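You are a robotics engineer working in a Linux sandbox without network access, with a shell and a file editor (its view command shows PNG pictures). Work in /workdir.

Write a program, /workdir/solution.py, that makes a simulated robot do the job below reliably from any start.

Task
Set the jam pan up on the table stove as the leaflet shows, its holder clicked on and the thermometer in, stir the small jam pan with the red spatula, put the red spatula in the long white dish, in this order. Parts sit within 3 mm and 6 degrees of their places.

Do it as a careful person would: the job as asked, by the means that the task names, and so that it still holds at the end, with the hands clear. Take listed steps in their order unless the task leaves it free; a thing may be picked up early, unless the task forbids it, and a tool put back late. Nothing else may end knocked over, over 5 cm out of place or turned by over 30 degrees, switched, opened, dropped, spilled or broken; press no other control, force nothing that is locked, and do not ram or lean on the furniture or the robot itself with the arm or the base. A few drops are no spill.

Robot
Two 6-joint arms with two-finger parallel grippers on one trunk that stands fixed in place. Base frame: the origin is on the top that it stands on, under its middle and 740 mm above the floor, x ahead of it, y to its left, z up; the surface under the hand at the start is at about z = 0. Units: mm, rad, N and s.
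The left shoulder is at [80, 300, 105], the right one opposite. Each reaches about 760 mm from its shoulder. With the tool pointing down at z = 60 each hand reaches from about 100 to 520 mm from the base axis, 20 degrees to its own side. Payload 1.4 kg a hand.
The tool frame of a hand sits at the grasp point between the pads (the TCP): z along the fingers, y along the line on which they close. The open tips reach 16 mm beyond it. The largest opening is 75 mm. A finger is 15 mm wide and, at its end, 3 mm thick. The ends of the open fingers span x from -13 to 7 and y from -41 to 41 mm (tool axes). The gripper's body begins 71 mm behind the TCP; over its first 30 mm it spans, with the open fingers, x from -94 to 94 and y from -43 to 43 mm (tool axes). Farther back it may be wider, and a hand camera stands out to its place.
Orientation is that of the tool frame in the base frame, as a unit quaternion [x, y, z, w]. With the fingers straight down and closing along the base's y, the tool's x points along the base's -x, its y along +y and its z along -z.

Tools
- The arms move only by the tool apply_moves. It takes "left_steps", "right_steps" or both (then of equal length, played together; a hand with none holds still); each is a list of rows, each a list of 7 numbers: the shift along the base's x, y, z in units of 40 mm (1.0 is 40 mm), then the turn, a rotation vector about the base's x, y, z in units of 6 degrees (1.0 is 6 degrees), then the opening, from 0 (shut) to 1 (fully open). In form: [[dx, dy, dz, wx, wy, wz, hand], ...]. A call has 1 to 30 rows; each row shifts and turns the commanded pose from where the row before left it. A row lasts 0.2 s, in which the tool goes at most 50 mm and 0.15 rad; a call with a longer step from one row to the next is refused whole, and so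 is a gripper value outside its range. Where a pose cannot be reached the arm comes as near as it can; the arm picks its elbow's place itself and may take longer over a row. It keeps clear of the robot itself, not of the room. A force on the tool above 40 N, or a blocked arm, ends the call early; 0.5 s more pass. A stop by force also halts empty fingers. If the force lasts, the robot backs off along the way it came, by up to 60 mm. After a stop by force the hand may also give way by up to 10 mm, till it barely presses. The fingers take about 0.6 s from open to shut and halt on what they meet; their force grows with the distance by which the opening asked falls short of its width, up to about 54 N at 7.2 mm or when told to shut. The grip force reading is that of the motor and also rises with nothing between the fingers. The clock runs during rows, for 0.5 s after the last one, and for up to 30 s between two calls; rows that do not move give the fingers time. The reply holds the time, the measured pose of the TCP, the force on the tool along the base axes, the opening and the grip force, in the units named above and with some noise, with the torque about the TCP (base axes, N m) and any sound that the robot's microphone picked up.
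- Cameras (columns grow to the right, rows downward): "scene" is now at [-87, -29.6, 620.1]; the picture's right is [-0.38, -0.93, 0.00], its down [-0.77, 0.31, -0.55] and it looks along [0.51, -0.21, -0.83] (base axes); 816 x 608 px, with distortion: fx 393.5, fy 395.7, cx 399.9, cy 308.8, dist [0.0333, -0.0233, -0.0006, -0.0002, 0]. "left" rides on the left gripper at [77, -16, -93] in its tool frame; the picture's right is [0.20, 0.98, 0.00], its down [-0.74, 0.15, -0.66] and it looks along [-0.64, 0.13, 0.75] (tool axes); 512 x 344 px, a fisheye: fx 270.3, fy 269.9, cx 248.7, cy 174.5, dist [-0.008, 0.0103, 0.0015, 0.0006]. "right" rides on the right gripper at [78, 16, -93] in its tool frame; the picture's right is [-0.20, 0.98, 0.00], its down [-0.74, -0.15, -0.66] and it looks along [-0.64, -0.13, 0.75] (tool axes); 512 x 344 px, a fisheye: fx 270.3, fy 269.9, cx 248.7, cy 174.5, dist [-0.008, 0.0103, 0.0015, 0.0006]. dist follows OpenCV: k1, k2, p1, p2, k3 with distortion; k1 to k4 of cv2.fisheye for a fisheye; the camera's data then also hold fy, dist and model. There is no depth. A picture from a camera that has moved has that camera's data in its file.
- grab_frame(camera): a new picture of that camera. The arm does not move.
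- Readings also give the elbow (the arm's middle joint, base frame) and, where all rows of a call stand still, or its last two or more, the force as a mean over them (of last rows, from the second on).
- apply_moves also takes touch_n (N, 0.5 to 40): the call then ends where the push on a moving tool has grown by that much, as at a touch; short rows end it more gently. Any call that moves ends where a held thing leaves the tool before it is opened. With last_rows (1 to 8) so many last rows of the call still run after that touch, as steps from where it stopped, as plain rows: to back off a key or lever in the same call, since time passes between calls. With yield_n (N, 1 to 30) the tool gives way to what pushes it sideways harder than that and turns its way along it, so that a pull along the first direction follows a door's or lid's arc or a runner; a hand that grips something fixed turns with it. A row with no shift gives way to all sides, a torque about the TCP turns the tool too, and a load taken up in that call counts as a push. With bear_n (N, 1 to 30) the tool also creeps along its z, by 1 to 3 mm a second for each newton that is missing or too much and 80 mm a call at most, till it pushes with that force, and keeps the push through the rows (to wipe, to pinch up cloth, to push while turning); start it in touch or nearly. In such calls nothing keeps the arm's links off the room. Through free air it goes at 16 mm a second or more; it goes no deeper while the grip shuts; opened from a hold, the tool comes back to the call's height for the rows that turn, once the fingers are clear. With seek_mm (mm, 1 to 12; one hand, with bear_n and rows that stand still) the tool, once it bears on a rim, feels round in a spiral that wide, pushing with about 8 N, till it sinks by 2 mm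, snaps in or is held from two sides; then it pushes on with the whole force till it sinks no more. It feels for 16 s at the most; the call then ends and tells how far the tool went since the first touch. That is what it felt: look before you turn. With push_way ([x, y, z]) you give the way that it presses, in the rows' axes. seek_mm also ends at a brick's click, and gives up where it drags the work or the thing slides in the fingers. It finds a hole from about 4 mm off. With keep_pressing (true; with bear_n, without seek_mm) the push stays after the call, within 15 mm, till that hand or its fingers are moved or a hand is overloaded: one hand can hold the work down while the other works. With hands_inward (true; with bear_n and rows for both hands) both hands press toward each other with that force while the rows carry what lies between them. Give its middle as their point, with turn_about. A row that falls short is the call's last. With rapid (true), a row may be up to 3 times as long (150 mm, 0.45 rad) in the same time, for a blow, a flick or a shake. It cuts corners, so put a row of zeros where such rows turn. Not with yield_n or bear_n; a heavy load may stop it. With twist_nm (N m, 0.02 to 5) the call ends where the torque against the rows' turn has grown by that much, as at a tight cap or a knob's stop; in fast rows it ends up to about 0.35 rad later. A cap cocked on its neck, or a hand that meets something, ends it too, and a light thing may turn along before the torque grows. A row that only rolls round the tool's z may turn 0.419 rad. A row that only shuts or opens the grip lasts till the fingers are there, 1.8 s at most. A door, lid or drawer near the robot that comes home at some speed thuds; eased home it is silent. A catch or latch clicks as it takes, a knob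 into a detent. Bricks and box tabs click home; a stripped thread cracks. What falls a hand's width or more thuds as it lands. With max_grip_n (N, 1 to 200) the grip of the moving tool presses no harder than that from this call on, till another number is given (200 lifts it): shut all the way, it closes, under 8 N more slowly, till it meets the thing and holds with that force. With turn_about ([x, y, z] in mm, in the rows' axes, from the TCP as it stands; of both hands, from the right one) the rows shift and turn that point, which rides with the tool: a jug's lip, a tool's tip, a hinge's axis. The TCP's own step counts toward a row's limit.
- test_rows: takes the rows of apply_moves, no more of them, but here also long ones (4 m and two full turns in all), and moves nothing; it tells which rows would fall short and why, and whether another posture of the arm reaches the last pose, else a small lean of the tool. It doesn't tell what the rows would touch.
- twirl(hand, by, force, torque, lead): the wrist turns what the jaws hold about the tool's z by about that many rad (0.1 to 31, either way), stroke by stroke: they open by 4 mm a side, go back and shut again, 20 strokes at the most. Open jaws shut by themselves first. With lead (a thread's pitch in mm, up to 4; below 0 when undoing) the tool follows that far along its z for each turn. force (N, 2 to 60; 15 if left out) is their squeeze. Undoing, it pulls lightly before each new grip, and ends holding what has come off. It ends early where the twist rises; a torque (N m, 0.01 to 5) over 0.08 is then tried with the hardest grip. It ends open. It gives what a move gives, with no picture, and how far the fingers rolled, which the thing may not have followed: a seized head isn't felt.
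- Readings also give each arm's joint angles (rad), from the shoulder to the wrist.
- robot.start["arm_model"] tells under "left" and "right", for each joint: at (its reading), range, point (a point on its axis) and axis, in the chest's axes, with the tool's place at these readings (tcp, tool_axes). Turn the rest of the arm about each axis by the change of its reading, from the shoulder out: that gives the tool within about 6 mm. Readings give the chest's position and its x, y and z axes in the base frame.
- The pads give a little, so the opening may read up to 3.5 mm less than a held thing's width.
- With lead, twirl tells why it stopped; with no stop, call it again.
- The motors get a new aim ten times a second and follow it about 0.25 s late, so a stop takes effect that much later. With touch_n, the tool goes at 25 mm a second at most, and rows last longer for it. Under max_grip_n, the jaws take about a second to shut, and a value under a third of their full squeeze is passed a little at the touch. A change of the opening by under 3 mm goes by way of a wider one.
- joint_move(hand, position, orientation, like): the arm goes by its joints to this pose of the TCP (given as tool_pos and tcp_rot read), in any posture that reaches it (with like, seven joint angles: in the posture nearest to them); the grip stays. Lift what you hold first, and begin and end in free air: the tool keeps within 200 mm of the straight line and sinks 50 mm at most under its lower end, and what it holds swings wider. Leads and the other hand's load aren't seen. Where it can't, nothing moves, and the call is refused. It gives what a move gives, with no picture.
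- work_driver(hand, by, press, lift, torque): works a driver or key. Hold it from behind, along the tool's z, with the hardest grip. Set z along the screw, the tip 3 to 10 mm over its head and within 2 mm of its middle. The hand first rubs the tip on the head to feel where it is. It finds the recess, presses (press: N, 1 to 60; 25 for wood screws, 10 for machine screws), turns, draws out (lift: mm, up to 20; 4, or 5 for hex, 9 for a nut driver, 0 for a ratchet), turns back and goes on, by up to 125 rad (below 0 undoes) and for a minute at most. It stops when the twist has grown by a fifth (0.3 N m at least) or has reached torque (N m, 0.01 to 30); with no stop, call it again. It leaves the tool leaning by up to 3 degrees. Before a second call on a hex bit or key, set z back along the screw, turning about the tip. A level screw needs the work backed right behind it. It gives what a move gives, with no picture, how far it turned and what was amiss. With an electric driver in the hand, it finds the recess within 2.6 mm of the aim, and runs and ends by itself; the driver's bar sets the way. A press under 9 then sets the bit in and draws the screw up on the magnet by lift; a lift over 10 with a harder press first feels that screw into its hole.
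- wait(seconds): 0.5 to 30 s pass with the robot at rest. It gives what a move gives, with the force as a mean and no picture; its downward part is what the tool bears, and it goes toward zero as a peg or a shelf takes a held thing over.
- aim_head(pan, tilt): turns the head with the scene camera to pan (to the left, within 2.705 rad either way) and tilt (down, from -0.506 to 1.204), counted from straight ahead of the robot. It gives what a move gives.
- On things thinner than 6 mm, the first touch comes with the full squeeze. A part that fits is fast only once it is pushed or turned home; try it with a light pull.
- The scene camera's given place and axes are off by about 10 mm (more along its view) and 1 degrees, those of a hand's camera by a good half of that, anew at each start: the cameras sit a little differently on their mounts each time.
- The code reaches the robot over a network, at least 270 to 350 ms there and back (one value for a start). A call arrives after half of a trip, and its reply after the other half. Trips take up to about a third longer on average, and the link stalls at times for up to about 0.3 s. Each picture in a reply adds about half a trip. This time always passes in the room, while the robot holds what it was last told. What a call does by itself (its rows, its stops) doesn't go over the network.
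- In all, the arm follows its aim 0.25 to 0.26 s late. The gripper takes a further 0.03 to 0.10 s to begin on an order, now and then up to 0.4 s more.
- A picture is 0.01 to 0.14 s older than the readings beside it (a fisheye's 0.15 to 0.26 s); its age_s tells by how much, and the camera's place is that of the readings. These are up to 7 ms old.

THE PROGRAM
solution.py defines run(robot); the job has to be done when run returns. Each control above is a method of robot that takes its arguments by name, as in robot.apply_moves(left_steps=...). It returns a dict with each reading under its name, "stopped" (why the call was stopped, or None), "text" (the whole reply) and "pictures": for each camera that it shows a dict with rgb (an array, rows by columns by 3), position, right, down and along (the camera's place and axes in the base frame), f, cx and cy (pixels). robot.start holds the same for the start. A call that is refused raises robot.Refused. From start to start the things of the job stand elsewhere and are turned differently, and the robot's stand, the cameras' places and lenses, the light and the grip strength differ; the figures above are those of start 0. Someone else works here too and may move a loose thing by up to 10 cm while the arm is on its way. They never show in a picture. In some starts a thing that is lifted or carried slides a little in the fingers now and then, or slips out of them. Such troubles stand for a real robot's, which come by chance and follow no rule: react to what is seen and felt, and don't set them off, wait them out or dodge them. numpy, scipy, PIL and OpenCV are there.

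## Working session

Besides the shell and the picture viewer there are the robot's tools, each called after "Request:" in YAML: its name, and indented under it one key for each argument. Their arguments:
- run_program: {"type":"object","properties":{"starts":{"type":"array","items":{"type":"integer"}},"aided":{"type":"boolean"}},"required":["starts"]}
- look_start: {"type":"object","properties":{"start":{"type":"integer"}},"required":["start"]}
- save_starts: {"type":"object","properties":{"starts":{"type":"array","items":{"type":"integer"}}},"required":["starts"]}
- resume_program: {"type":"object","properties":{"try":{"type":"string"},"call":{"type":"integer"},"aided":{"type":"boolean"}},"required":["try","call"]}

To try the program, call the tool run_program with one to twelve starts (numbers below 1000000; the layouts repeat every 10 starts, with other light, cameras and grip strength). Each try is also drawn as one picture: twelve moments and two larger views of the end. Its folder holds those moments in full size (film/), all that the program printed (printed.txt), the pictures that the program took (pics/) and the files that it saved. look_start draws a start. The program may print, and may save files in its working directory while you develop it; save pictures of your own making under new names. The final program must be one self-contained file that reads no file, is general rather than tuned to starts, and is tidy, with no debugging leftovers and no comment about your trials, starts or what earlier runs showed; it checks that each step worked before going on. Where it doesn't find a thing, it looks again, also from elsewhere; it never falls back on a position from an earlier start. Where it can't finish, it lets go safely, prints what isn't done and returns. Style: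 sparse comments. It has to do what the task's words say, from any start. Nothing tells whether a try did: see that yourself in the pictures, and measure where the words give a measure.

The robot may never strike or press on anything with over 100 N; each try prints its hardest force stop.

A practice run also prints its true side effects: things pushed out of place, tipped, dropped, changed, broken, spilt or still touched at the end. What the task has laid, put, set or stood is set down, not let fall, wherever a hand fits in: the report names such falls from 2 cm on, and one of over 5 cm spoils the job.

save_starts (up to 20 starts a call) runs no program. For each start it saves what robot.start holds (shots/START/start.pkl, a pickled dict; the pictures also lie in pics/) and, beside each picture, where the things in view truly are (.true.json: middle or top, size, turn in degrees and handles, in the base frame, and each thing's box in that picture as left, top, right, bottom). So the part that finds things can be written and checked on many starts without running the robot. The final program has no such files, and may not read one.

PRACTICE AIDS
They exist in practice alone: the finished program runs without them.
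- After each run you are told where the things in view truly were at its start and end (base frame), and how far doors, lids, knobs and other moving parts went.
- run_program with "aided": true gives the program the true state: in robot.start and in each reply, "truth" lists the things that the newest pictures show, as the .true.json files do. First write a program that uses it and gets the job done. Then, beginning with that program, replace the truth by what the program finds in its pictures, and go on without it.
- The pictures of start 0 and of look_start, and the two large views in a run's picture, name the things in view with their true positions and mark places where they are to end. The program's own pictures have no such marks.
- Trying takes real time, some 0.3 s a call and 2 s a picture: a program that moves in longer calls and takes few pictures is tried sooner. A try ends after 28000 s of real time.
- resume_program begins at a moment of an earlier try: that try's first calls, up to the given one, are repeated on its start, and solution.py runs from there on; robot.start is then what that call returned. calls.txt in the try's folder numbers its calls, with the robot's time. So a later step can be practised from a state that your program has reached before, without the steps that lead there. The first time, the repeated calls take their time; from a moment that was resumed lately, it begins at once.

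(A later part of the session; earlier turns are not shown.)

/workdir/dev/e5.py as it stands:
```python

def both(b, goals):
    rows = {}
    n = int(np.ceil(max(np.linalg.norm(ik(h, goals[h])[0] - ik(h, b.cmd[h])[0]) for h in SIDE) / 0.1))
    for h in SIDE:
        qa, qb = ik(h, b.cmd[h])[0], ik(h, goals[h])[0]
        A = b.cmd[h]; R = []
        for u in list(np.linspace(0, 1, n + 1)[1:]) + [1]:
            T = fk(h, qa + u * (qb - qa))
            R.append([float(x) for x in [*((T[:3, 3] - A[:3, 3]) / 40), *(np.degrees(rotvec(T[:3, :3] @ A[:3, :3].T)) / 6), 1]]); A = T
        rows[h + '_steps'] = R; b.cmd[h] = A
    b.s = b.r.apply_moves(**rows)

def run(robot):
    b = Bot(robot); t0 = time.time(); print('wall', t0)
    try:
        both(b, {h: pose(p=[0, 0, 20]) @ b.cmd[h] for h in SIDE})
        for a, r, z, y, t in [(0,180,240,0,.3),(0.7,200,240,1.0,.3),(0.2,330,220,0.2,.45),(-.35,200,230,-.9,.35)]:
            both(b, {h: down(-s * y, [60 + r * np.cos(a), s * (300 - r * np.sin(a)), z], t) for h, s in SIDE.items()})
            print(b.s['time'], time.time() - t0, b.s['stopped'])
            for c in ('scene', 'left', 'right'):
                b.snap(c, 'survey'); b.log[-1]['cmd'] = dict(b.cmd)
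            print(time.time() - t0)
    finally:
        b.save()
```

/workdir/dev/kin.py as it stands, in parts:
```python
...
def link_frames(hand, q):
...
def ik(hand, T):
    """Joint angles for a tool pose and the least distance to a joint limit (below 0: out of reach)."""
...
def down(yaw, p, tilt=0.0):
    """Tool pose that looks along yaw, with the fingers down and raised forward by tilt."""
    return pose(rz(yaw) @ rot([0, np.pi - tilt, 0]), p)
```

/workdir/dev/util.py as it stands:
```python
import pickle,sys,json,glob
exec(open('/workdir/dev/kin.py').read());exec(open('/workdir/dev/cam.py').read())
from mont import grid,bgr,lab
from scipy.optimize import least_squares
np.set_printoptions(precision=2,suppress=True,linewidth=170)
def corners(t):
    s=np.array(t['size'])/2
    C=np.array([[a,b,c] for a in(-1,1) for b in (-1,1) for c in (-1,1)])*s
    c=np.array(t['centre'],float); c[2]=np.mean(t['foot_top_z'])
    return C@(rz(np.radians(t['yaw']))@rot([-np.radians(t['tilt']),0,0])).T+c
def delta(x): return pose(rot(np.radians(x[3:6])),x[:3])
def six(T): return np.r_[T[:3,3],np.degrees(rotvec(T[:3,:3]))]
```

View /workdir/start0/pics/000_scene.png

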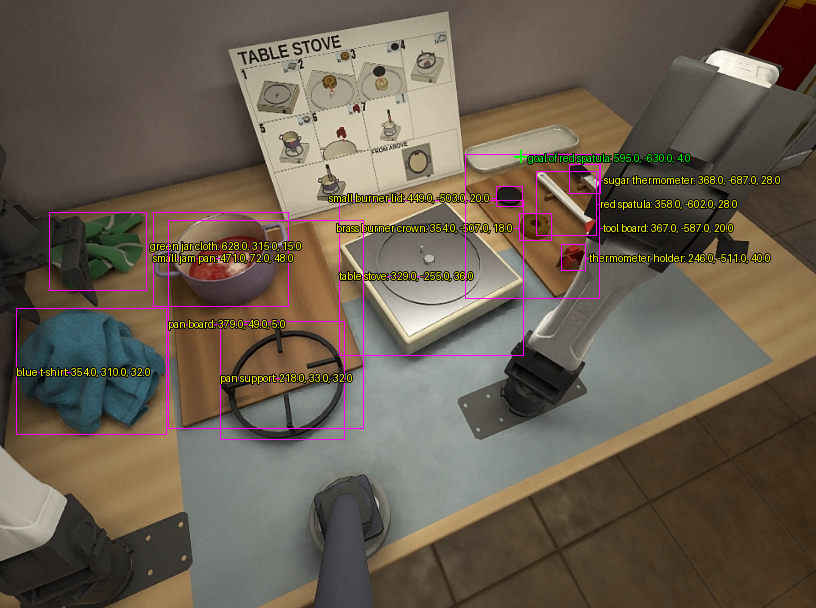

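```bash
cd /workdir/dev; cat err2.py; cat ffit.py; cat mont.py zoom.py; cat ../shots/1/pics/000_scene.true.json | head -c 5000
```

```text
from util import *
import re
D=pickle.load(open('err.pkl','rb'));out=[]
AX=lambda h:[[0,0,-SIDE[h]],[0,1,0],[0,1,0],[0,1,0],[0,0,SIDE[h]],[-SIDE[h],0,0]]
def grav(h,q):
    F=link_frames(h,q)
    ms=[(1,1.3,[0,0,132]),(2,1.0,[120,0,55]),(3,.45,[60,0,5]),(4,.4,[35,0,0]),(5,.65,[85,0,-15])]
    return np.array([sum(np.cross(xf(F[i],c)-F[j][:3,3],[0,0,-9.81*m])@(F[j][:3,:3]@AX(h)[j]) for i,m,c in ms if i>=j)/1000 for j in range(6)])
tot={}
for st in (1,3,15):
  lines=[l for l in open(f'/workdir/runs/005_start{st}/printed.txt') if ' dq ' in l]
  LL=pickle.load(open(f'/workdir/runs/005_start{st}/log.pkl','rb'))
  DQ={float(l.split()[2]):np.array(re.search(r'dq \[(.*?)\]',l).group(1).split(),float) for l in lines}
  for h in SIDE:
    d=[x for x in D if x[0]==st and x[1]==h and x[2][0][2]=='5']
    Q=np.array([ik(h,x[3])[0] for x in d]);TG=np.array([grav(h,q) for q in Q])-[0,5,5.3,.5,0,0]
    lag=np.array([DQ[LL[x[2][1]]['time']] for x in d])
    if st==1: print('creep between reading and picture, deg',np.degrees(Q-np.array([x[9] for x in d])).std(0), 'lag',lag.mean(0),lag.std(0))
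    S=np.tanh(2*(lag-np.median(lag,0)*[0,0,1,0,0,0])/lag.std(0))
    def model(p,q,tg,s): return delta(p[6:12])@fk(h,q+np.radians(p[:6]+p[18:24]*tg+p[24:30]*s+p[30:36]*(q-Q.mean(0))))@delta(p[12:18])
    def res(p): return np.array([six(inv(model(p,q,tg,s))@x[4]) for q,x,tg,s in zip(Q,d,TG,S)])
    b=[9]*6+[30]*3+[3,3,.001];z=[.0001]*6;t=[1,1,1,.2,.2,.2];g=[.001,.3,.001,1,1,.001]
    for name,sd in [('base',b+z*4),('tool',b+t+z*3),('grav',b+t+g+z*2),('back',b+t+g+[.3]*6+z),('gain',b+t+g+[.3]*6+[.5]*6)]:
        r=least_squares(lambda p:np.r_[(res(p)/[.6,.6,.6,.15,.15,.15]).ravel(),p/sd],np.zeros(36),loss='soft_l1',x_scale=sd,max_nfev=12)
        tot.setdefault(name,[]).append(res(r.x));p=r.x
        if name=='back': print(st,h,'q',p[:6].round(1),'base',p[6:11].round(1),'tool',p[12:18].round(1),'g',p[[19,21,22]],'back',p[24:30])
        if name=='gain': print('      gain',p[30:])
for k,v in tot.items(): print(k,1.48*np.median(np.abs(np.concatenate(v)),0),np.concatenate(v).std(0))
from pm import *
groups={}
for st in range(20):
    s=pickle.load(open(f'/workdir/shots/{st}/start.pkl','rb'))
    for h in SIDE: groups[st,h]=[(Shot(s['pictures'][h]),75.05)]
for st in (1,3,15):
    L=pickle.load(open(f'/workdir/runs/005_start{st}/log.pkl','rb'))
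    for h in SIDE: groups[st,h]+=[(Shot(l['pictures'][h]),l[h+'_opening']) for l in L if l['cam']==h][:14]
X={k:MOUNT[k[1]].copy() for k in groups}
rng=np.random.default_rng(0)
def get(sh,op,T,M):
    C={n:inv(T)@F for n,F in fingers(op).items()}
    S=samples(sh,C,M,C,3,xf(inv(T),BODY.tris))
    for n,s in S.items():
        k=s['rim']&(s['P'][:,2]>-44)&((np.abs(s['P'][:,1])>1.5)|(op>10))
        S[n]={a:b[k] for a,b in s.items()}
    return S,C
M={n:B[n][0](NS(G)) for n in ('fa','fb')}
for k,g in groups.items():
    sh,op=g[0]
    for sd,Sr in (([4,4,8,.5,.5,.5],45),([2,2,3,.3,.3,.3],20),([1,1,1,.2,.2,.2],10)):
        S,C=get(sh,op,X[k],M)
        d=profile(sh,cat(S,'uv'),cat(S,'n'),Sr);R=np.linalg.norm(d,axis=2)*(d[...,0]>0)
        x,sc=cem(R,Sr,Jcam(cat(S,'X'),cat(S,'g')),np.array(sd),rng,800,6);X[k]=X[k]@delta(x)
free=[k for k in G if k.startswith('f_')];G0=dict(G);keys=list(groups)
for it in range(8):
    M={n:B[n][0](NS(G)) for n in ('fa','fb')}
    N=len(free)+6*len(keys);H=np.zeros((N,N));b=np.zeros(N);rms={}
    for i,k in enumerate(keys):
        o=len(free)+6*i;idx=np.r_[np.arange(len(free)),o+np.arange(6)];rr=[]
        for sh,op in groups[k]:
            S,C=get(sh,op,X[k],M)
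            for n,s in S.items():
                d=profile(sh,s['uv'],s['n'],6);r,st=peaks(np.linalg.norm(d,axis=2)*(d[...,0]>0),6,3 if it<4 else 1.5,2)
                dg=dgeom(n,M[n],s['P'],free);gl=s['g']@C[n][:3,:3]
                J=np.c_[np.array([np.sum(gl*dg[f],1) for f in free]).T,Jcam(s['X'],s['g'])]
                w=(st>0)/(1+(r/(2 if it<3 else .5))**2)/len(groups[k])**.5
                H[np.ix_(idx,idx)]+=J.T@(J*w[:,None]);b[idx]+=J.T@(w*r);rr.append(r[st>0])
        rms[k]=np.median(np.abs(np.concatenate(rr)))
        w=1/np.array([3,3,7,.5,.5,.5])**2;j=o+np.arange(6);H[j,j]+=w;b[j]-=w*six(inv(MOUNT[k[1]])@X[k])
    j=np.arange(len(free));H[j,j]+=.1
    x=np.linalg.solve(H,b)
    for f,v in zip(free,x):G[f]+=v
    for i,k in enumerate(keys): X[k]=X[k]@delta(x[len(free)+6*i:][:6])
print({f:round(float(G[f]),2) for f in free})
E=np.array([six(inv(MOUNT[k[1]])@X[k]) for k in keys])
for k,e in list(zip(keys,E))[:12]: print(k,e,round(rms[k],2))
print(E.mean(0),E.std(0),np.abs(E).max(0),np.array(list(rms.values())))
saveG();pickle.dump(X,open('mounts.pkl','wb'))
import pickle,sys,cv2,numpy as np
def grid(ims,nc):
    ims=list(ims)
    h=max(i.shape[0] for i in ims);w=max(i.shape[1] for i in ims)
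    ims=[cv2.copyMakeBorder(i,0,h-i.shape[0],0,w-i.shape[1],cv2.BORDER_CONSTANT) for i in ims]
    while len(ims)%nc: ims.append(np.zeros_like(ims[0]))
    return np.vstack([np.hstack(ims[i:i+nc]) for i in range(0,len(ims),nc)])
def bgr(p): return np.ascontiguousarray(p['rgb'][:,:,::-1])
def lab(im,t):
    im=np.ascontiguousarray(im);cv2.putText(im,str(t),(4,16),0,0.55,(0,255,0),1,cv2.LINE_AA);return im
if __name__=='__main__':
    L=pickle.load(open(sys.argv[1]+'/log.pkl','rb'))
    idx=eval(sys.argv[2]) if len(sys.argv)>2 else range(len(L))
    cv2.imwrite('/workdir/tmp/a.png',grid([lab(bgr(L[i]['pictures'][L[i]['cam']]),f"{i} {L[i]['tag']}") for i in idx],int(sys.argv[3]) if len(sys.argv)>3 else 3))
from mont import *
L=pickle.load(open(sys.argv[1]+'/log.pkl','rb'))
items=eval(sys.argv[2]); r=int(sys.argv[3]); k=float(sys.argv[4]); nc=int(sys.argv[5])
out=[]
for i,x,y in items:
    im=cv2.copyMakeBorder(bgr(L[i]['pictures'][L[i]['cam']]),r,r,r,r,cv2.BORDER_CONSTANT)[y:y+2*r,x:x+2*r]
    im=(255*(im/255.)**0.65).astype(np.uint8)
    if L[i]['cam']!='scene': im=im[::-1,::-1]
    out.append(lab(cv2.resize(im,None,fx=k,fy=k,interpolation=cv2.INTER_CUBIC),i))
cv2.imwrite('/workdir/tmp/a.png',grid(out,nc))
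{"time_s": 0.0, "things": [{"name": "table stove", "centre": [273.0, 44.0, 36.0], "size": [240.0, 252.0, 71.0], "yaw": 166.0, "tilt": 0, "foot_top_z": [0.0, 71.0], "box": [313, 242, 512, 425]}, {"name": "brass burner crown", "centre": [347.0, -210.0, 18.0], "size": [58.0, 55.0, 16.0], "yaw": -17.0, "tilt": 0, "foot_top_z": [10.0, 26.0], "box": [552, 294, 592, 329]}, {"name": "small burner lid", "centre": [442.0, -206.0, 20.0], "size": [54.0, 54.0, 16.0], "yaw": -177.0, "tilt": 0, "foot_top_z": [12.0, 28.0], "box": [551, 251, 583, 277]}, {"name": "pan support", "centre": [257.0, 362.0, 32.0], "size": [176.0, 176.0, 43.0], "yaw": 128.0, "tilt": 0, "foot_top_z": [10.0, 53.0], "box": [193, 256, 277, 360]}, {"name": "small jam pan", "centre": [481.0, 385.0, 48.0], "size": [227.0, 160.0, 75.0], "yaw": -90.0, "tilt": 0, "foot_top_z": [10.0, 85.0], "box": [195, 162, 306, 244]}, {"name": "sugar thermometer", "centre": [362.0, -390.0, 28.0], "size": [30.0, 12.0, 205.0], "yaw": -87.0, "tilt": 90, "foot_top_z": [22.0, 34.0], "box": [664, 263, 714, 374]}, {"name": "thermometer holder", "centre": [239.0, -215.0, 40.0], "size": [36.0, 28.0, 32.0], "yaw": -87.0, "tilt": 4, "foot_top_z": [23.0, 57.0], "box": [568, 350, 601, 378]}, {"name": "red spatula", "centre": [351.0, -305.0, 28.0], "size": [52.0, 10.0, 250.0], "yaw": -87.0, "tilt": 91, "foot_top_z": [22.0, 35.0], "box": [615, 254, 667, 386]}, {"name": "stove dish", "top": [595.0, -330.0, 4.0], "size": [282.0, 82.0], "yaw": -90.0}, {"name": "tool board", "centre": [360.0, -290.0, 20.0], "size": [280.0, 330.0, 40.0], "yaw": -87.0, "tilt": 0, "foot_top_z": [0.0, 40.0], "box": [528, 233, 722, 416]}, {"name": "pan board", "centre": [390.0, 360.0, 5.0], "size": [280.0, 350.0, 10.0], "yaw": -90.0, "tilt": 0, "foot_top_z": [0.0, 10.0], "box":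 [188, 189, 348, 348]}, {"name": "long white dish", "centre": [595.0, -330.0, 8.0], "size": [290.0, 90.0, 16.0], "yaw": -90.0, "tilt": 0, "foot_top_z": [0.0, 16.0], "box": [549, 191, 683, 241]}, {"name": "checked tea towel", "centre": [330.0, -528.0, 26.0], "corners": [[306.0, -613.0, 4.0], [421.0, -539.0, 1.0], [342.0, -460.0, 1.0], [235.0, -494.0, 1.0]], "top_z": 69.0, "own_corners": [[342.0, -460.0, 1.0], [235.0, -494.0, 1.0], [270.0, -588.0, 1.0], [355.0, -480.0, 38.0]], "lies_open": 0.21, "box": [727, 303, 825, 392]}, {"name": "blue t-shirt", "centre": [354.0, 610.0, 32.0], "corners": [[310.0, 511.0, 2.0], [454.0, 681.0, 4.0], [405.0, 711.0, 4.0], [237.0, 563.0, 8.0]], "top_z": 111.0, "own_corners": [[350.0, 689.0, 1.0], [358.0, 617.0, 1.0], [256.0, 561.0, 1.0], [431.0, 665.0, 1.0]], "lies_open": 0.2, "neck": [332.0, 526.0, 5.0], "box": [54, 206, 126, 306]}, {"name": "table stove leaflet", "centre": [670.0, 45.0, 133.0], "size": [420.0, 193.0, 265.0], "yaw": -90.0, "tilt": 0, "foot_top_z": [0.0, 265.0], "box": [332, 14, 582, 217]}, {"name": "green jar cloth", "centre": [628.0, 615.0, 15.0], "corners": [[562.0, 554.0, 2.0], [702.0, 542.0, 14.0], [706.0, 710.0, 2.0], [539.0, 650.0, 9.0]], "top_z": 46.0, "own_corners": [[594.0, 658.0, 3.0], [609.0, 524.0, 35.0], [683.0, 519.0, 10.0], [699.0, 663.0, 1.0]], "lies_open": 0.39, "box": [179, 126, 229, 179]}]}
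```

```bash
cd /workdir/dev; cat > t.py <<'E'
from util import *
for a, r, z, y, t in [(0,180,240,0,.45),(0.7,200,240,1.0,.45),(0.2,330,220,0.2,.45),(-.35,200,230,-.9,.5),(0,150,230,0,.4),(0,130,200,0,.4)]:
    h='right';s=-1
    q,m=ik(h,down(-s * y, [60 + r * np.cos(a), s * (300 - r * np.sin(a)), z], t));print(np.degrees(q),m,[F[:3,3].round() for F in link_frames(h,q)[2:]])
E
python t.py; sed -i 's/(0,180,240,0,.3),(0.7,200,240,1.0,.3),(0.2,330,220,0.2,.45),(-.35,200,230,-.9,.35)/(0,180,240,0,.45),(0.7,200,240,1.0,.45),(0.2,330,220,0.2,.45),(-.35,200,230,-.9,.5)/' e5.py; sed -i "s/        b.save()/        b.save(); print(' '*2500)/" e5.py; cat kin.py base0.py e5.py > ../solution.py; tail -15 ../solution.py
```

```text
[  0.   -26.62  98.16  82.68  90.     0.  ] 0.09296699571042 [array([ -38., -300.,  341.]), array([ 175., -300.,  476.]), array([ 207., -300.,  409.]), array([ 207., -300.,  409.]), array([ 240., -300.,  240.])]
[ 36.83 -22.15  95.74  82.06  81.25 -18.58] 0.10369662040459682 [array([  -4., -348.,  350.]), array([ 171., -217.,  476.]), array([ 195., -199.,  409.]), array([ 195., -199.,  409.]), array([ 213., -171.,  240.])]
[11.46  1.78 81.89 70.55 90.    0.  ] 0.3047376128474828 [array([  88., -294.,  369.]), array([ 320., -247.,  456.]), array([ 351., -241.,  389.]), array([ 351., -241.,  389.]), array([ 383., -234.,  220.])]
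[-12.63 -23.55  99.38  81.14 107.54  35.34] 0.11982411476635813 [array([ -23., -281.,  347.]), array([ 194., -330.,  465.]), array([ 222., -336.,  397.]), array([ 222., -336.,  397.]), array([ 248., -369.,  230.])]
[  0.   -30.77 101.74  86.12  90.     0.  ] 0.03291568724697891 [array([ -55., -300.,  332.]), array([ 157., -300.,  468.]), array([ 186., -300.,  400.]), array([ 186., -300.,  400.]), array([ 210., -300.,  230.])]
[  0.   -37.88 111.91  83.05  90.     0.  ] 0.08650826766749065 [array([ -82., -300.,  313.]), array([ 137., -300.,  438.]), array([ 166., -300.,  370.]), array([ 166., -300.,  370.]), array([ 190., -300.,  200.])]
        rows[h + '_steps'] = R; b.cmd[h] = A
    b.s = b.r.apply_moves(**rows)

def run(robot):
    b = Bot(robot); t0 = time.time(); print('wall', t0)
    try:
        both(b, {h: pose(p=[0, 0, 20]) @ b.cmd[h] for h in SIDE})
        for a, r, z, y, t in [(0,180,240,0,.45),(0.7,200,240,1.0,.45),(0.2,330,220,0.2,.45),(-.35,200,230,-.9,.5)]:
            both(b, {h: down(-s * y, [60 + r * np.cos(a), s * (300 - r * np.sin(a)), z], t) for h, s in SIDE.items()})
            print(b.s['time'], time.time() - t0, b.s['stopped'])
            for c in ('scene', 'left', 'right'):
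                b.snap(c, 'survey'); b.log[-1]['cmd'] = dict(b.cmd)
            print(time.time() - t0)
    finally:
        b.save(); print(' '*2500)
```

Request:
run_program:
  starts: [0,1,2,3,4,5,6,7,8,9]
  aided: true

```text
start 0: the program ran to its end; ended at 21 s after 17 calls; force stops 0; side effects: none; picture: runs/007_start0/film.png
truly, at the start (base frame, mm): table stove middle [329.0, -255.0, 36.0], turned 99.0 degrees; brass burner crown middle [354.0, -507.0, 18.0], turned -18.0 degrees; small burner lid middle [449.0, -503.0, 20.0], turned -178.0 degrees; pan support middle [218.0, 33.0, 32.0], turned -51.0 degrees; small jam pan middle [471.0, 72.0, 48.0], turned -91.0 degrees; sugar thermometer middle [368.0, -687.0, 28.0], turned -88.0 degrees; thermometer holder middle [246.0, -511.0, 40.0], turned -88.0 degrees; red spatula middle [358.0, -602.0, 28.0], turned -88.0 degrees; stove dish top [595.0, -630.0, 4.0], turned -90.0 degrees; blue t-shirt middle [354.0, 310.0, 32.0], its own corners (two of the hem, then the upper outer ends) [[350.0, 389.0, 1.0], [358.0, 317.0, 1.0], [256.0, 261.0, 1.0], [431.0, 365.0, 1.0]], the middle of its top edge [332.0, 226.0, 5.0], 20% lying open; tool board middle [367.0, -587.0, 20.0], turned -88.0 degrees; green jar cloth middle [628.0, 315.0, 15.0], its own corners [[594.0, 358.0, 3.0], [609.0, 224.0, 35.0], [683.0, 219.0, 10.0], [699.0, 363.0, 1.0]], 39% lying open; pan board middle [379.0, 49.0, 5.0], turned -91.0 degrees; checked tea towel middle [330.0, -828.0, 26.0], its own corners [[342.0, -760.0, 1.0], [235.0, -794.0, 1.0], [270.0, -888.0, 1.0], [355.0, -780.0, 38.0]], 21% lying open
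truly, at the end (base frame, mm): table stove middle [329.0, -255.0, 36.0], turned 99.0 degrees; brass burner crown middle [354.0, -507.0, 18.0], turned -18.0 degrees; small burner lid middle [449.0, -503.0, 20.0], turned -178.0 degrees; pan support middle [218.0, 33.0, 32.0], turned -51.0 degrees; small jam pan middle [471.0, 72.0, 48.0], turned -91.0 degrees; sugar thermometer middle [368.0, -687.0, 28.0], turned -88.0 degrees; thermometer holder middle [246.0, -511.0, 40.0], turned -88.0 degrees; red spatula middle [358.0, -602.0, 28.0], turned -88.0 degrees; stove dish top [595.0, -630.0, 4.0], turned -90.0 degrees; blue t-shirt middle [354.0, 310.0, 32.0], its own corners (two of the hem, then the upper outer ends) [[350.0, 389.0, 1.0], [358.0, 317.0, 1.0], [256.0, 261.0, 1.0], [431.0, 365.0, 1.0]], the middle of its top edge [332.0, 226.0, 5.0], 20% lying open; tool board middle [367.0, -587.0, 20.0], turned -88.0 degrees; pan board middle [379.0, 49.0, 5.0], turned -91.0 degrees; green jar cloth middle [628.0, 315.0, 15.0], its own corners [[594.0, 358.0, 3.0], [609.0, 224.0, 35.0], [683.0, 219.0, 10.0], [699.0, 363.0, 1.0]], 39% lying open

start 1: the program ran to its end; ended at 19 s after 17 calls; force stops 0; side effects: none; picture: runs/007_start1/film.png
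truly, at the start (base frame, mm): table stove middle [273.0, 44.0, 36.0], turned 166.0 degrees; brass burner crown middle [347.0, -210.0, 18.0], turned -17.0 degrees; small burner lid middle [442.0, -206.0, 20.0], turned -177.0 degrees; pan support middle [257.0, 362.0, 32.0], turned 128.0 degrees; small jam pan middle [481.0, 385.0, 48.0], turned -90.0 degrees; sugar thermometer middle [362.0, -390.0, 28.0], turned -87.0 degrees; thermometer holder middle [239.0, -215.0, 40.0], turned -87.0 degrees; red spatula middle [351.0, -305.0, 28.0], turned -87.0 degrees; stove dish top [595.0, -330.0, 4.0], turned -90.0 degrees; tool board middle [360.0, -290.0, 20.0], turned -87.0 degrees; pan board middle [390.0, 360.0, 5.0], turned -90.0 degrees; long white dish middle [595.0, -330.0, 8.0], turned -90.0 degrees; checked tea towel middle [330.0, -528.0, 26.0], its own corners [[342.0, -460.0, 1.0], [235.0, -494.0, 1.0], [270.0, -588.0, 1.0], [355.0, -480.0, 38.0]], 21% lying open; blue t-shirt middle [354.0, 610.0, 32.0], its own corners (two of the hem, then the upper outer ends) [[350.0, 689.0, 1.0], [358.0, 617.0, 1.0], [256.0, 561.0, 1.0], [431.0, 665.0, 1.0]], the middle of its top edge [332.0, 526.0, 5.0], 20% lying open; table stove leaflet middle [670.0, 45.0, 133.0], turned -90.0 degrees; green jar cloth middle [628.0, 615.0, 15.0], its own corners [[594.0, 658.0, 3.0], [609.0, 524.0, 35.0], [683.0, 519.0, 10.0], [699.0, 663.0, 1.0]], 39% lying open
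truly, at the end (base frame, mm): table stove middle [273.0, 44.0, 36.0], turned 166.0 degrees; brass burner crown middle [347.0, -210.0, 18.0], turned -17.0 degrees; small burner lid middle [442.0, -206.0, 20.0], turned -177.0 degrees; pan support middle [257.0, 362.0, 32.0], turned 128.0 degrees; small jam pan middle [481.0, 385.0, 48.0], turned -90.0 degrees; sugar thermometer middle [362.0, -390.0, 28.0], turned -87.0 degrees; thermometer holder middle [239.0, -215.0, 40.0], turned -87.0 degrees; red spatula middle [351.0, -305.0, 28.0], turned -87.0 degrees; stove dish top [595.0, -330.0, 4.0], turned -90.0 degrees; pan board middle [390.0, 360.0, 5.0], turned -90.0 degrees; tool board middle [360.0, -290.0, 20.0], turned -87.0 degrees; checked tea towel middle [330.0, -528.0, 26.0], its own corners [[342.0, -460.0, 1.0], [235.0, -494.0, 1.0], [270.0, -588.0, 1.0], [355.0, -480.0, 38.0]], 21% lying open; blue t-shirt middle [354.0, 610.0, 32.0], its own corners (two of the hem, then the upper outer ends) [[350.0, 689.0, 1.0], [358.0, 617.0, 1.0], [256.0, 561.0, 1.0], [431.0, 665.0, 1.0]], the middle of its top edge [332.0, 526.0, 5.0], 20% lying open; long white dish middle [595.0, -330.0, 8.0], turned -90.0 degrees

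start 2: the program ran to its end; ended at 19 s after 17 calls; force stops 0; side effects: none; picture: runs/007_start2/film.png
truly, at the start (base frame, mm): table stove middle [310.0, -268.0, 36.0], turned 170.0 degrees; brass burner crown middle [361.0, -506.0, 18.0], turned -19.0 degrees; small burner lid middle [456.0, -505.0, 20.0], turned -179.0 degrees; pan support middle [229.0, 80.0, 32.0], turned -77.0 degrees; small jam pan middle [455.0, 82.0, 48.0], turned -92.0 degrees; sugar thermometer middle [371.0, -686.0, 28.0], turned -89.0 degrees; thermometer holder middle [253.0, -508.0, 40.0], turned -89.0 degrees; red spatula middle [363.0, -601.0, 28.0], turned -89.0 degrees; stove dish top [595.0, -630.0, 4.0], turned -90.0 degrees; blue t-shirt middle [354.0, 310.0, 32.0], its own corners (two of the hem, then the upper outer ends) [[350.0, 389.0, 1.0], [358.0, 317.0, 1.0], [256.0, 261.0, 1.0], [431.0, 365.0, 1.0]], the middle of its top edge [332.0, 226.0, 5.0], 20% lying open; green jar cloth middle [628.0, 315.0, 15.0], its own corners [[594.0, 358.0, 3.0], [609.0, 224.0, 35.0], [683.0, 219.0, 10.0], [699.0, 363.0, 1.0]], 39% lying open; pan board middle [363.0, 59.0, 5.0], turned -92.0 degrees; table stove leaflet middle [670.0, -255.0, 133.0], turned -90.0 degrees; tool board middle [372.0, -586.0, 20.0], turned -89.0 degrees; long white dish middle [595.0, -630.0, 8.0], turned -90.0 degrees
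truly, at the end (base frame, mm): table stove middle [310.0, -268.0, 36.0], turned 170.0 degrees; brass burner crown middle [361.0, -506.0, 18.0], turned -19.0 degrees; small burner lid middle [456.0, -505.0, 20.0], turned -179.0 degrees; pan support middle [229.0, 80.0, 32.0], turned -77.0 degrees; small jam pan middle [455.0, 82.0, 48.0], turned -92.0 degrees; sugar thermometer middle [371.0, -686.0, 28.0], turned -89.0 degrees; thermometer holder middle [253.0, -508.0, 40.0], turned -89.0 degrees; red spatula middle [363.0, -601.0, 28.0], turned -89.0 degrees; stove dish top [595.0, -630.0, 4.0], turned -90.0 degrees; blue t-shirt middle [354.0, 310.0, 32.0], its own corners (two of the hem, then the upper outer ends) [[350.0, 389.0, 1.0], [358.0, 317.0, 1.0], [256.0, 261.0, 1.0], [431.0, 365.0, 1.0]], the middle of its top edge [332.0, 226.0, 5.0], 20% lying open; tool board middle [372.0, -586.0, 20.0], turned -89.0 degrees; pan board middle [363.0, 59.0, 5.0], turned -92.0 degrees; green jar cloth middle [628.0, 315.0, 15.0], its own corners [[594.0, 358.0, 3.0], [609.0, 224.0, 35.0], [683.0, 219.0, 10.0], [699.0, 363.0, 1.0]], 39% lying open; table stove leaflet middle [670.0, -255.0, 133.0], turned -90.0 degrees

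start 3: the program ran to its end; ended at 19 s after 17 calls; force stops 0; side effects: none; picture: runs/007_start3/film.png
truly, at the start (base frame, mm): table stove middle [254.0, 44.0, 36.0], turned 174.0 degrees; brass burner crown middle [355.0, -200.0, 18.0], turned -20.0 degrees; small burner lid middle [450.0, -201.0, 20.0], turned 180.0 degrees; pan support middle [300.0, 322.0, 32.0], turned -91.0 degrees; small jam pan middle [476.0, 386.0, 48.0], turned -91.0 degrees; sugar thermometer middle [362.0, -380.0, 28.0], turned -90.0 degrees; thermometer holder middle [247.0, -200.0, 40.0], turned -90.0 degrees; red spatula middle [354.0, -295.0, 28.0], turned -90.0 degrees; stove dish top [595.0, -330.0, 4.0], turned -90.0 degrees; tool board middle [364.0, -280.0, 20.0], turned -90.0 degrees; pan board middle [385.0, 363.0, 5.0], turned -91.0 degrees; long white dish middle [595.0, -330.0, 8.0], turned -90.0 degrees; checked tea towel middle [330.0, -528.0, 26.0], its own corners [[342.0, -460.0, 1.0], [235.0, -494.0, 1.0], [270.0, -588.0, 1.0], [355.0, -480.0, 38.0]], 21% lying open; blue t-shirt middle [354.0, 610.0, 32.0], its own corners (two of the hem, then the upper outer ends) [[350.0, 689.0, 1.0], [358.0, 617.0, 1.0], [256.0, 561.0, 1.0], [431.0, 665.0, 1.0]], the middle of its top edge [332.0, 526.0, 5.0], 20% lying open; table stove leaflet middle [670.0, 45.0, 133.0], turned -90.0 degrees; green jar cloth middle [628.0, 615.0, 15.0], its own corners [[594.0, 658.0, 3.0], [609.0, 524.0, 35.0], [683.0, 519.0, 10.0], [699.0, 663.0, 1.0]], 39% lying open
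truly, at the end (base frame, mm): table stove middle [254.0, 44.0, 36.0], turned 174.0 degrees; brass burner crown middle [355.0, -200.0, 18.0], turned -20.0 degrees; small burner lid middle [450.0, -201.0, 20.0], turned 180.0 degrees; pan support middle [300.0, 322.0, 32.0], turned -91.0 degrees; small jam pan middle [476.0, 386.0, 48.0], turned -91.0 degrees; sugar thermometer middle [362.0, -380.0, 28.0], turned -90.0 degrees; thermometer holder middle [247.0, -200.0, 40.0], turned -90.0 degrees; red spatula middle [354.0, -295.0, 28.0], turned -90.0 degrees; stove dish top [595.0, -330.0, 4.0], turned -90.0 degrees; pan board middle [385.0, 363.0, 5.0], turned -91.0 degrees; tool board middle [364.0, -280.0, 20.0], turned -90.0 degrees; checked tea towel middle [330.0, -528.0, 26.0], its own corners [[342.0, -460.0, 1.0], [235.0, -494.0, 1.0], [270.0, -588.0, 1.0], [355.0, -480.0, 38.0]], 21% lying open; blue t-shirt middle [354.0, 610.0, 32.0], its own corners (two of the hem, then the upper outer ends) [[350.0, 689.0, 1.0], [358.0, 617.0, 1.0], [256.0, 561.0, 1.0], [431.0, 665.0, 1.0]], the middle of its top edge [332.0, 526.0, 5.0], 20% lying open; long white dish middle [595.0, -330.0, 8.0], turned -90.0 degrees

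start 4: the program ran to its end; ended at 20 s after 17 calls; force stops 0; side effects: none; picture: runs/007_start4/film.png
truly, at the start (base frame, mm): table stove middle [383.0, -242.0, 36.0], turned -75.0 degrees; brass burner crown middle [363.0, -504.0, 18.0], turned -19.0 degrees; small burner lid middle [458.0, -503.0, 20.0], turned -179.0 degrees; pan support middle [253.0, 75.0, 32.0], turned 9.0 degrees; small jam pan middle [481.0, 85.0, 48.0], turned -90.0 degrees; sugar thermometer middle [372.0, -684.0, 28.0], turned -89.0 degrees; thermometer holder middle [255.0, -505.0, 40.0], turned -89.0 degrees; red spatula middle [364.0, -599.0, 28.0], turned -89.0 degrees; stove dish top [595.0, -630.0, 4.0], turned -90.0 degrees; blue t-shirt middle [353.0, 310.0, 32.0], its own corners (two of the hem, then the upper outer ends) [[350.0, 389.0, 1.0], [358.0, 317.0, 1.0], [256.0, 261.0, 1.0], [431.0, 365.0, 1.0]], the middle of its top edge [332.0, 226.0, 5.0], 20% lying open; tool board middle [374.0, -584.0, 20.0], turned -89.0 degrees; green jar cloth middle [628.0, 315.0, 15.0], its own corners [[594.0, 358.0, 3.0], [609.0, 224.0, 35.0], [683.0, 219.0, 10.0], [699.0, 363.0, 1.0]], 39% lying open; pan board middle [390.0, 60.0, 5.0], turned -90.0 degrees; checked tea towel middle [330.0, -828.0, 26.0], its own corners [[342.0, -760.0, 1.0], [235.0, -794.0, 1.0], [270.0, -888.0, 1.0], [355.0, -780.0, 38.0]], 21% lying open
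truly, at the end (base frame, mm): table stove middle [383.0, -242.0, 36.0], turned -75.0 degrees; brass burner crown middle [363.0, -504.0, 18.0], turned -19.0 degrees; small burner lid middle [458.0, -503.0, 20.0], turned -179.0 degrees; pan support middle [253.0, 75.0, 32.0], turned 9.0 degrees; small jam pan middle [481.0, 85.0, 48.0], turned -90.0 degrees; sugar thermometer middle [372.0, -684.0, 28.0], turned -89.0 degrees; thermometer holder middle [255.0, -505.0, 40.0], turned -89.0 degrees; red spatula middle [364.0, -599.0, 28.0], turned -89.0 degrees; stove dish top [595.0, -630.0, 4.0], turned -90.0 degrees; blue t-shirt middle [354.0, 310.0, 32.0], its own corners (two of the hem, then the upper outer ends) [[350.0, 389.0, 1.0], [358.0, 317.0, 1.0], [256.0, 261.0, 1.0], [431.0, 365.0, 1.0]], the middle of its top edge [332.0, 226.0, 5.0], 20% lying open; tool board middle [374.0, -584.0, 20.0], turned -89.0 degrees; pan board middle [390.0, 60.0, 5.0], turned -90.0 degrees; green jar cloth middle [628.0, 315.0, 15.0], its own corners [[594.0, 358.0, 3.0], [609.0, 224.0, 35.0], [683.0, 219.0, 10.0], [699.0, 363.0, 1.0]], 39% lying open

start 5: the program ran to its end; ended at 20 s after 17 calls; force stops 0; side effects: none; picture: runs/007_start5/film.png
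truly, at the start (base frame, mm): table stove middle [274.0, 56.0, 36.0], turned 92.0 degrees; brass burner crown middle [346.0, -202.0, 18.0], turned -18.0 degrees; small burner lid middle [441.0, -198.0, 20.0], turned -178.0 degrees; pan support middle [301.0, 314.0, 32.0], turned -92.0 degrees; small jam pan middle [478.0, 377.0, 48.0], turned -92.0 degrees; sugar thermometer middle [360.0, -381.0, 28.0], turned -88.0 degrees; thermometer holder middle [238.0, -206.0, 40.0], turned -88.0 degrees; red spatula middle [349.0, -297.0, 28.0], turned -88.0 degrees; stove dish top [595.0, -330.0, 4.0], turned -90.0 degrees; tool board middle [359.0, -281.0, 20.0], turned -88.0 degrees; pan board middle [386.0, 354.0, 5.0], turned -92.0 degrees; long white dish middle [595.0, -330.0, 8.0], turned -90.0 degrees; checked tea towel middle [330.0, -528.0, 26.0], its own corners [[342.0, -460.0, 1.0], [235.0, -494.0, 1.0], [270.0, -588.0, 1.0], [355.0, -480.0, 38.0]], 21% lying open; blue t-shirt middle [354.0, 610.0, 32.0], its own corners (two of the hem, then the upper outer ends) [[350.0, 689.0, 1.0], [358.0, 617.0, 1.0], [256.0, 561.0, 1.0], [431.0, 665.0, 1.0]], the middle of its top edge [332.0, 526.0, 5.0], 20% lying open; table stove leaflet middle [670.0, 45.0, 133.0], turned -90.0 degrees; green jar cloth middle [628.0, 615.0, 15.0], its own corners [[594.0, 658.0, 3.0], [609.0, 524.0, 35.0], [683.0, 519.0, 10.0], [699.0, 663.0, 1.0]], 39% lying open
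truly, at the end (base frame, mm): table stove middle [274.0, 56.0, 36.0], turned 92.0 degrees; brass burner crown middle [346.0, -202.0, 18.0], turned -18.0 degrees; small burner lid middle [441.0, -198.0, 20.0], turned -178.0 degrees; pan support middle [301.0, 314.0, 32.0], turned -92.0 degrees; small jam pan middle [478.0, 377.0, 48.0], turned -92.0 degrees; sugar thermometer middle [360.0, -381.0, 28.0], turned -88.0 degrees; thermometer holder middle [238.0, -206.0, 40.0], turned -88.0 degrees; red spatula middle [349.0, -297.0, 28.0], turned -88.0 degrees; stove dish top [595.0, -330.0, 4.0], turned -90.0 degrees; pan board middle [386.0, 354.0, 5.0], turned -92.0 degrees; tool board middle [359.0, -281.0, 20.0], turned -88.0 degrees; checked tea towel middle [330.0, -528.0, 26.0], its own corners [[342.0, -460.0, 1.0], [235.0, -494.0, 1.0], [270.0, -588.0, 1.0], [355.0, -480.0, 38.0]], 21% lying open; blue t-shirt middle [354.0, 610.0, 32.0], its own corners (two of the hem, then the upper outer ends) [[350.0, 689.0, 1.0], [358.0, 617.0, 1.0], [256.0, 561.0, 1.0], [431.0, 665.0, 1.0]], the middle of its top edge [332.0, 526.0, 5.0], 20% lying open; long white dish middle [595.0, -330.0, 8.0], turned -90.0 degrees

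start 6: the program ran to its end; ended at 20 s after 17 calls; force stops 0; side effects: none; picture: runs/007_start6/film.png
truly, at the start (base frame, mm): table stove middle [385.0, -279.0, 36.0], turned -81.0 degrees; brass burner crown middle [357.0, -496.0, 18.0], turned -22.0 degrees; small burner lid middle [452.0, -499.0, 20.0], turned 178.0 degrees; pan support middle [249.0, 91.0, 32.0], turned 14.0 degrees; small jam pan middle [481.0, 85.0, 48.0], turned -90.0 degrees; sugar thermometer middle [358.0, -676.0, 28.0], turned -92.0 degrees; thermometer holder middle [249.0, -493.0, 40.0], turned -92.0 degrees; red spatula middle [354.0, -591.0, 28.0], turned -92.0 degrees; stove dish top [595.0, -630.0, 4.0], turned -90.0 degrees; blue t-shirt middle [353.0, 310.0, 32.0], its own corners (two of the hem, then the upper outer ends) [[350.0, 389.0, 1.0], [358.0, 317.0, 1.0], [256.0, 261.0, 1.0], [431.0, 365.0, 1.0]], the middle of its top edge [332.0, 226.0, 5.0], 20% lying open; tool board middle [364.0, -576.0, 20.0], turned -92.0 degrees; green jar cloth middle [628.0, 315.0, 15.0], its own corners [[594.0, 358.0, 3.0], [609.0, 224.0, 35.0], [683.0, 219.0, 10.0], [699.0, 363.0, 1.0]], 39% lying open; pan board middle [390.0, 60.0, 5.0], turned -90.0 degrees; checked tea towel middle [330.0, -828.0, 26.0], its own corners [[342.0, -760.0, 1.0], [235.0, -794.0, 1.0], [270.0, -888.0, 1.0], [355.0, -780.0, 38.0]], 21% lying open
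truly, at the end (base frame, mm): table stove middle [385.0, -279.0, 36.0], turned -81.0 degrees; brass burner crown middle [357.0, -496.0, 18.0], turned -22.0 degrees; small burner lid middle [452.0, -499.0, 20.0], turned 178.0 degrees; pan support middle [249.0, 91.0, 32.0], turned 14.0 degrees; small jam pan middle [481.0, 85.0, 48.0], turned -90.0 degrees; sugar thermometer middle [358.0, -676.0, 28.0], turned -92.0 degrees; thermometer holder middle [249.0, -493.0, 40.0], turned -92.0 degrees; red spatula middle [354.0, -591.0, 28.0], turned -92.0 degrees; blue t-shirt middle [354.0, 310.0, 32.0], its own corners (two of the hem, then the upper outer ends) [[350.0, 389.0, 1.0], [358.0, 317.0, 1.0], [256.0, 261.0, 1.0], [431.0, 365.0, 1.0]], the middle of its top edge [332.0, 226.0, 5.0], 20% lying open; tool board middle [364.0, -576.0, 20.0], turned -92.0 degrees; pan board middle [390.0, 60.0, 5.0], turned -90.0 degrees; green jar cloth middle [628.0, 315.0, 15.0], its own corners [[594.0, 358.0, 3.0], [609.0, 224.0, 35.0], [683.0, 219.0, 10.0], [699.0, 363.0, 1.0]], 39% lying open; table stove leaflet middle [670.0, -255.0, 133.0], turned -90.0 degrees

start 7: the program ran to its end; ended at 20 s after 17 calls; force stops 0; side effects: none; picture: runs/007_start7/film.png
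truly, at the start (base frame, mm): table stove middle [408.0, -271.0, 36.0], turned 99.0 degrees; brass burner crown middle [350.0, -506.0, 18.0], turned -25.0 degrees; small burner lid middle [445.0, -515.0, 20.0], turned 175.0 degrees; pan support middle [219.0, 59.0, 32.0], turned -104.0 degrees; small jam pan middle [489.0, 52.0, 48.0], turned 176.0 degrees; sugar thermometer middle [341.0, -686.0, 28.0], turned -95.0 degrees; thermometer holder middle [243.0, -496.0, 40.0], turned -95.0 degrees; red spatula middle [342.0, -601.0, 28.0], turned -95.0 degrees; stove dish top [595.0, -630.0, 4.0], turned -90.0 degrees; blue t-shirt middle [354.0, 310.0, 32.0], its own corners (two of the hem, then the upper outer ends) [[350.0, 389.0, 1.0], [358.0, 317.0, 1.0], [256.0, 261.0, 1.0], [431.0, 365.0, 1.0]], the middle of its top edge [332.0, 226.0, 5.0], 20% lying open; tool board middle [353.0, -587.0, 20.0], turned -95.0 degrees; green jar cloth middle [628.0, 315.0, 15.0], its own corners [[594.0, 358.0, 3.0], [609.0, 224.0, 35.0], [683.0, 219.0, 10.0], [699.0, 363.0, 1.0]], 39% lying open; pan board middle [368.0, 58.0, 5.0], turned -92.0 degrees; checked tea towel middle [330.0, -828.0, 26.0], its own corners [[342.0, -760.0, 1.0], [235.0, -794.0, 1.0], [270.0, -888.0, 1.0], [355.0, -780.0, 38.0]], 21% lying open
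truly, at the end (base frame, mm): table stove middle [408.0, -271.0, 36.0], turned 99.0 degrees; brass burner crown middle [350.0, -506.0, 18.0], turned -25.0 degrees; small burner lid middle [445.0, -515.0, 20.0], turned 175.0 degrees; pan support middle [219.0, 59.0, 32.0], turned -104.0 degrees; small jam pan middle [489.0, 52.0, 48.0], turned 176.0 degrees; sugar thermometer middle [341.0, -686.0, 28.0], turned -95.0 degrees; thermometer holder middle [243.0, -496.0, 40.0], turned -95.0 degrees; red spatula middle [342.0, -601.0, 28.0], turned -95.0 degrees; stove dish top [595.0, -630.0, 4.0], turned -90.0 degrees; blue t-shirt middle [354.0, 310.0, 32.0], its own corners (two of the hem, then the upper outer ends) [[350.0, 389.0, 1.0], [358.0, 317.0, 1.0], [256.0, 261.0, 1.0], [431.0, 365.0, 1.0]], the middle of its top edge [332.0, 226.0, 5.0], 20% lying open; tool board middle [353.0, -587.0, 20.0], turned -95.0 degrees; pan board middle [368.0, 58.0, 5.0], turned -92.0 degrees; green jar cloth middle [628.0, 315.0, 15.0], its own corners [[594.0, 358.0, 3.0], [609.0, 224.0, 35.0], [683.0, 219.0, 10.0], [699.0, 363.0, 1.0]], 39% lying open; table stove leaflet middle [670.0, -255.0, 133.0], turned -90.0 degrees

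start 8: the program ran to its end; ended at 20 s after 17 calls; force stops 0; side effects: none; picture: runs/007_start8/film.png
truly, at the start (base frame, mm): table stove middle [305.0, -264.0, 36.0], turned 15.0 degrees; brass burner crown middle [365.0, -495.0, 18.0], turned -20.0 degrees; small burner lid middle [460.0, -495.0, 20.0], turned 180.0 degrees; pan support middle [244.0, 44.0, 32.0], turned -110.0 degrees; small jam pan middle [454.0, 80.0, 48.0], turned -91.0 degrees; sugar thermometer middle [373.0, -675.0, 28.0], turned -90.0 degrees; thermometer holder middle [257.0, -495.0, 40.0], turned -90.0 degrees; red spatula middle [365.0, -590.0, 28.0], turned -90.0 degrees; stove dish top [595.0, -630.0, 4.0], turned -90.0 degrees; blue t-shirt middle [354.0, 310.0, 32.0], its own corners (two of the hem, then the upper outer ends) [[350.0, 389.0, 1.0], [358.0, 317.0, 1.0], [256.0, 261.0, 1.0], [431.0, 365.0, 1.0]], the middle of its top edge [332.0, 226.0, 5.0], 20% lying open; tool board middle [375.0, -575.0, 20.0], turned -90.0 degrees; green jar cloth middle [628.0, 315.0, 15.0], its own corners [[594.0, 358.0, 3.0], [609.0, 224.0, 35.0], [683.0, 219.0, 10.0], [699.0, 363.0, 1.0]], 39% lying open; pan board middle [363.0, 57.0, 5.0], turned -91.0 degrees; checked tea towel middle [330.0, -828.0, 26.0], its own corners [[342.0, -760.0, 1.0], [235.0, -794.0, 1.0], [270.0, -888.0, 1.0], [355.0, -780.0, 38.0]], 21% lying open
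truly, at the end (base frame, mm): table stove middle [305.0, -264.0, 36.0], turned 15.0 degrees; brass burner crown middle [365.0, -495.0, 18.0], turned -20.0 degrees; small burner lid middle [460.0, -495.0, 20.0], turned 180.0 degrees; pan support middle [244.0, 44.0, 32.0], turned -110.0 degrees; small jam pan middle [454.0, 80.0, 48.0], turned -91.0 degrees; sugar thermometer middle [373.0, -675.0, 28.0], turned -90.0 degrees; thermometer holder middle [257.0, -495.0, 40.0], turned -90.0 degrees; red spatula middle [365.0, -590.0, 28.0], turned -90.0 degrees; stove dish top [595.0, -630.0, 4.0], turned -90.0 degrees; blue t-shirt middle [354.0, 310.0, 32.0], its own corners (two of the hem, then the upper outer ends) [[350.0, 389.0, 1.0], [358.0, 317.0, 1.0], [256.0, 261.0, 1.0], [431.0, 365.0, 1.0]], the middle of its top edge [332.0, 226.0, 5.0], 20% lying open; tool board middle [375.0, -575.0, 20.0], turned -90.0 degrees; pan board middle [363.0, 57.0, 5.0], turned -91.0 degrees; green jar cloth middle [628.0, 315.0, 15.0], its own corners [[594.0, 358.0, 3.0], [609.0, 224.0, 35.0], [683.0, 219.0, 10.0], [699.0, 363.0, 1.0]], 39% lying open

start 9: the program ran to its end; ended at 20 s after 17 calls; force stops 0; side effects: none; picture: runs/007_start9/film.png
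truly, at the start (base frame, mm): table stove middle [376.0, -256.0, 36.0], turned -97.0 degrees; brass burner crown middle [365.0, -495.0, 18.0], turned -20.0 degrees; small burner lid middle [460.0, -495.0, 20.0], turned 180.0 degrees; pan support middle [241.0, 77.0, 32.0], turned -157.0 degrees; small jam pan middle [468.0, 75.0, 48.0], turned -91.0 degrees; sugar thermometer middle [373.0, -675.0, 28.0], turned -90.0 degrees; thermometer holder middle [257.0, -495.0, 40.0], turned -90.0 degrees; red spatula middle [365.0, -590.0, 28.0], turned -90.0 degrees; stove dish top [595.0, -630.0, 4.0], turned -90.0 degrees; blue t-shirt middle [353.0, 310.0, 32.0], its own corners (two of the hem, then the upper outer ends) [[350.0, 389.0, 1.0], [358.0, 317.0, 1.0], [256.0, 261.0, 1.0], [431.0, 365.0, 1.0]], the middle of its top edge [332.0, 226.0, 5.0], 20% lying open; green jar cloth middle [628.0, 315.0, 15.0], its own corners [[594.0, 358.0, 3.0], [609.0, 224.0, 35.0], [683.0, 219.0, 10.0], [699.0, 363.0, 1.0]], 39% lying open; pan board middle [376.0, 51.0, 5.0], turned -91.0 degrees; table stove leaflet middle [670.0, -227.0, 133.0], turned -89.0 degrees; tool board middle [375.0, -575.0, 20.0], turned -90.0 degrees; long white dish middle [595.0, -630.0, 8.0], turned -90.0 degrees
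truly, at the end (base frame, mm): table stove middle [376.0, -256.0, 36.0], turned -97.0 degrees; brass burner crown middle [365.0, -495.0, 18.0], turned -20.0 degrees; small burner lid middle [460.0, -495.0, 20.0], turned 180.0 degrees; pan support middle [241.0, 77.0, 32.0], turned -157.0 degrees; small jam pan middle [468.0, 75.0, 48.0], turned -91.0 degrees; sugar thermometer middle [373.0, -675.0, 28.0], turned -90.0 degrees; thermometer holder middle [257.0, -495.0, 40.0], turned -90.0 degrees; red spatula middle [365.0, -590.0, 28.0], turned -90.0 degrees; stove dish top [595.0, -630.0, 4.0], turned -90.0 degrees; blue t-shirt middle [354.0, 310.0, 32.0], its own corners (two of the hem, then the upper outer ends) [[350.0, 389.0, 1.0], [358.0, 317.0, 1.0], [256.0, 261.0, 1.0], [431.0, 365.0, 1.0]], the middle of its top edge [332.0, 226.0, 5.0], 20% lying open; tool board middle [375.0, -575.0, 20.0], turned -90.0 degrees; pan board middle [376.0, 51.0, 5.0], turned -91.0 degrees; green jar cloth middle [628.0, 315.0, 15.0], its own corners [[594.0, 358.0, 3.0], [609.0, 224.0, 35.0], [683.0, 219.0, 10.0], [699.0, 363.0, 1.0]], 39% lying open; table stove leaflet middle [670.0, -227.0, 133.0], turned -89.0 degrees
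```

```bash
cd /workdir; for i in 0 1 2 3 4 5 6 7 8 9; do head -9 runs/007_start$i/printed.txt | tr '\n' ' ' | sed 's/\.\([0-9]\)[0-9]*/.\1/g'; echo; done; cd dev; python mont.py ../runs/007_start0 "[1,4,7,10,2,5,8,11]" 4
```

```text
wall 1797997968.5 5.6 12.9 None 19.0 10.0 21.0 None 27.0 14.4 28.8 None 32.9 19.2 34.8 None 39.1 
wall 1797997912.8 4.5 4.1 None 7.9 8.6 10.1 None 15.6 12.6 18.5 None 22.8 17.0 26.1 None 31.9 
wall 1797997994.4 4.5 4.2 None 8.2 8.6 10.0 None 14.3 12.7 15.7 None 19.0 17.2 21.3 None 25.6 
wall 1797997916.1 4.5 4.2 None 8.1 8.8 10.7 None 16.9 13.0 19.3 None 24.4 17.6 27.6 None 33.4 
wall 1797997941.7 5.8 19.5 None 23.6 10.1 25.2 None 30.0 14.1 31.7 None 35.3 18.6 37.6 None 43.6 
wall 1797997915.1 4.7 4.0 None 8.4 9.1 10.5 None 16.1 13.4 18.6 None 23.5 18.1 26.9 None 32.5 
wall 1797997974.7 5.7 20.6 None 24.9 9.9 26.5 None 31.1 13.9 32.4 None 35.4 18.4 37.3 None 41.1 
wall 1797997969.4 5.5 13.2 None 18.4 9.6 20.3 None 25.9 13.5 27.5 None 30.7 18.0 32.4 None 36.5 
wall 1797998016.5 5.5 10.0 None 13.5 9.5 14.8 None 18.9 13.8 20.5 None 23.5 18.2 25.3 None 29.0 
wall 1797997983.7 4.6 18.4 None 22.2 8.9 24.0 None 28.6 13.4 30.5 None 33.9 18.1 35.8 None 40.0 
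```

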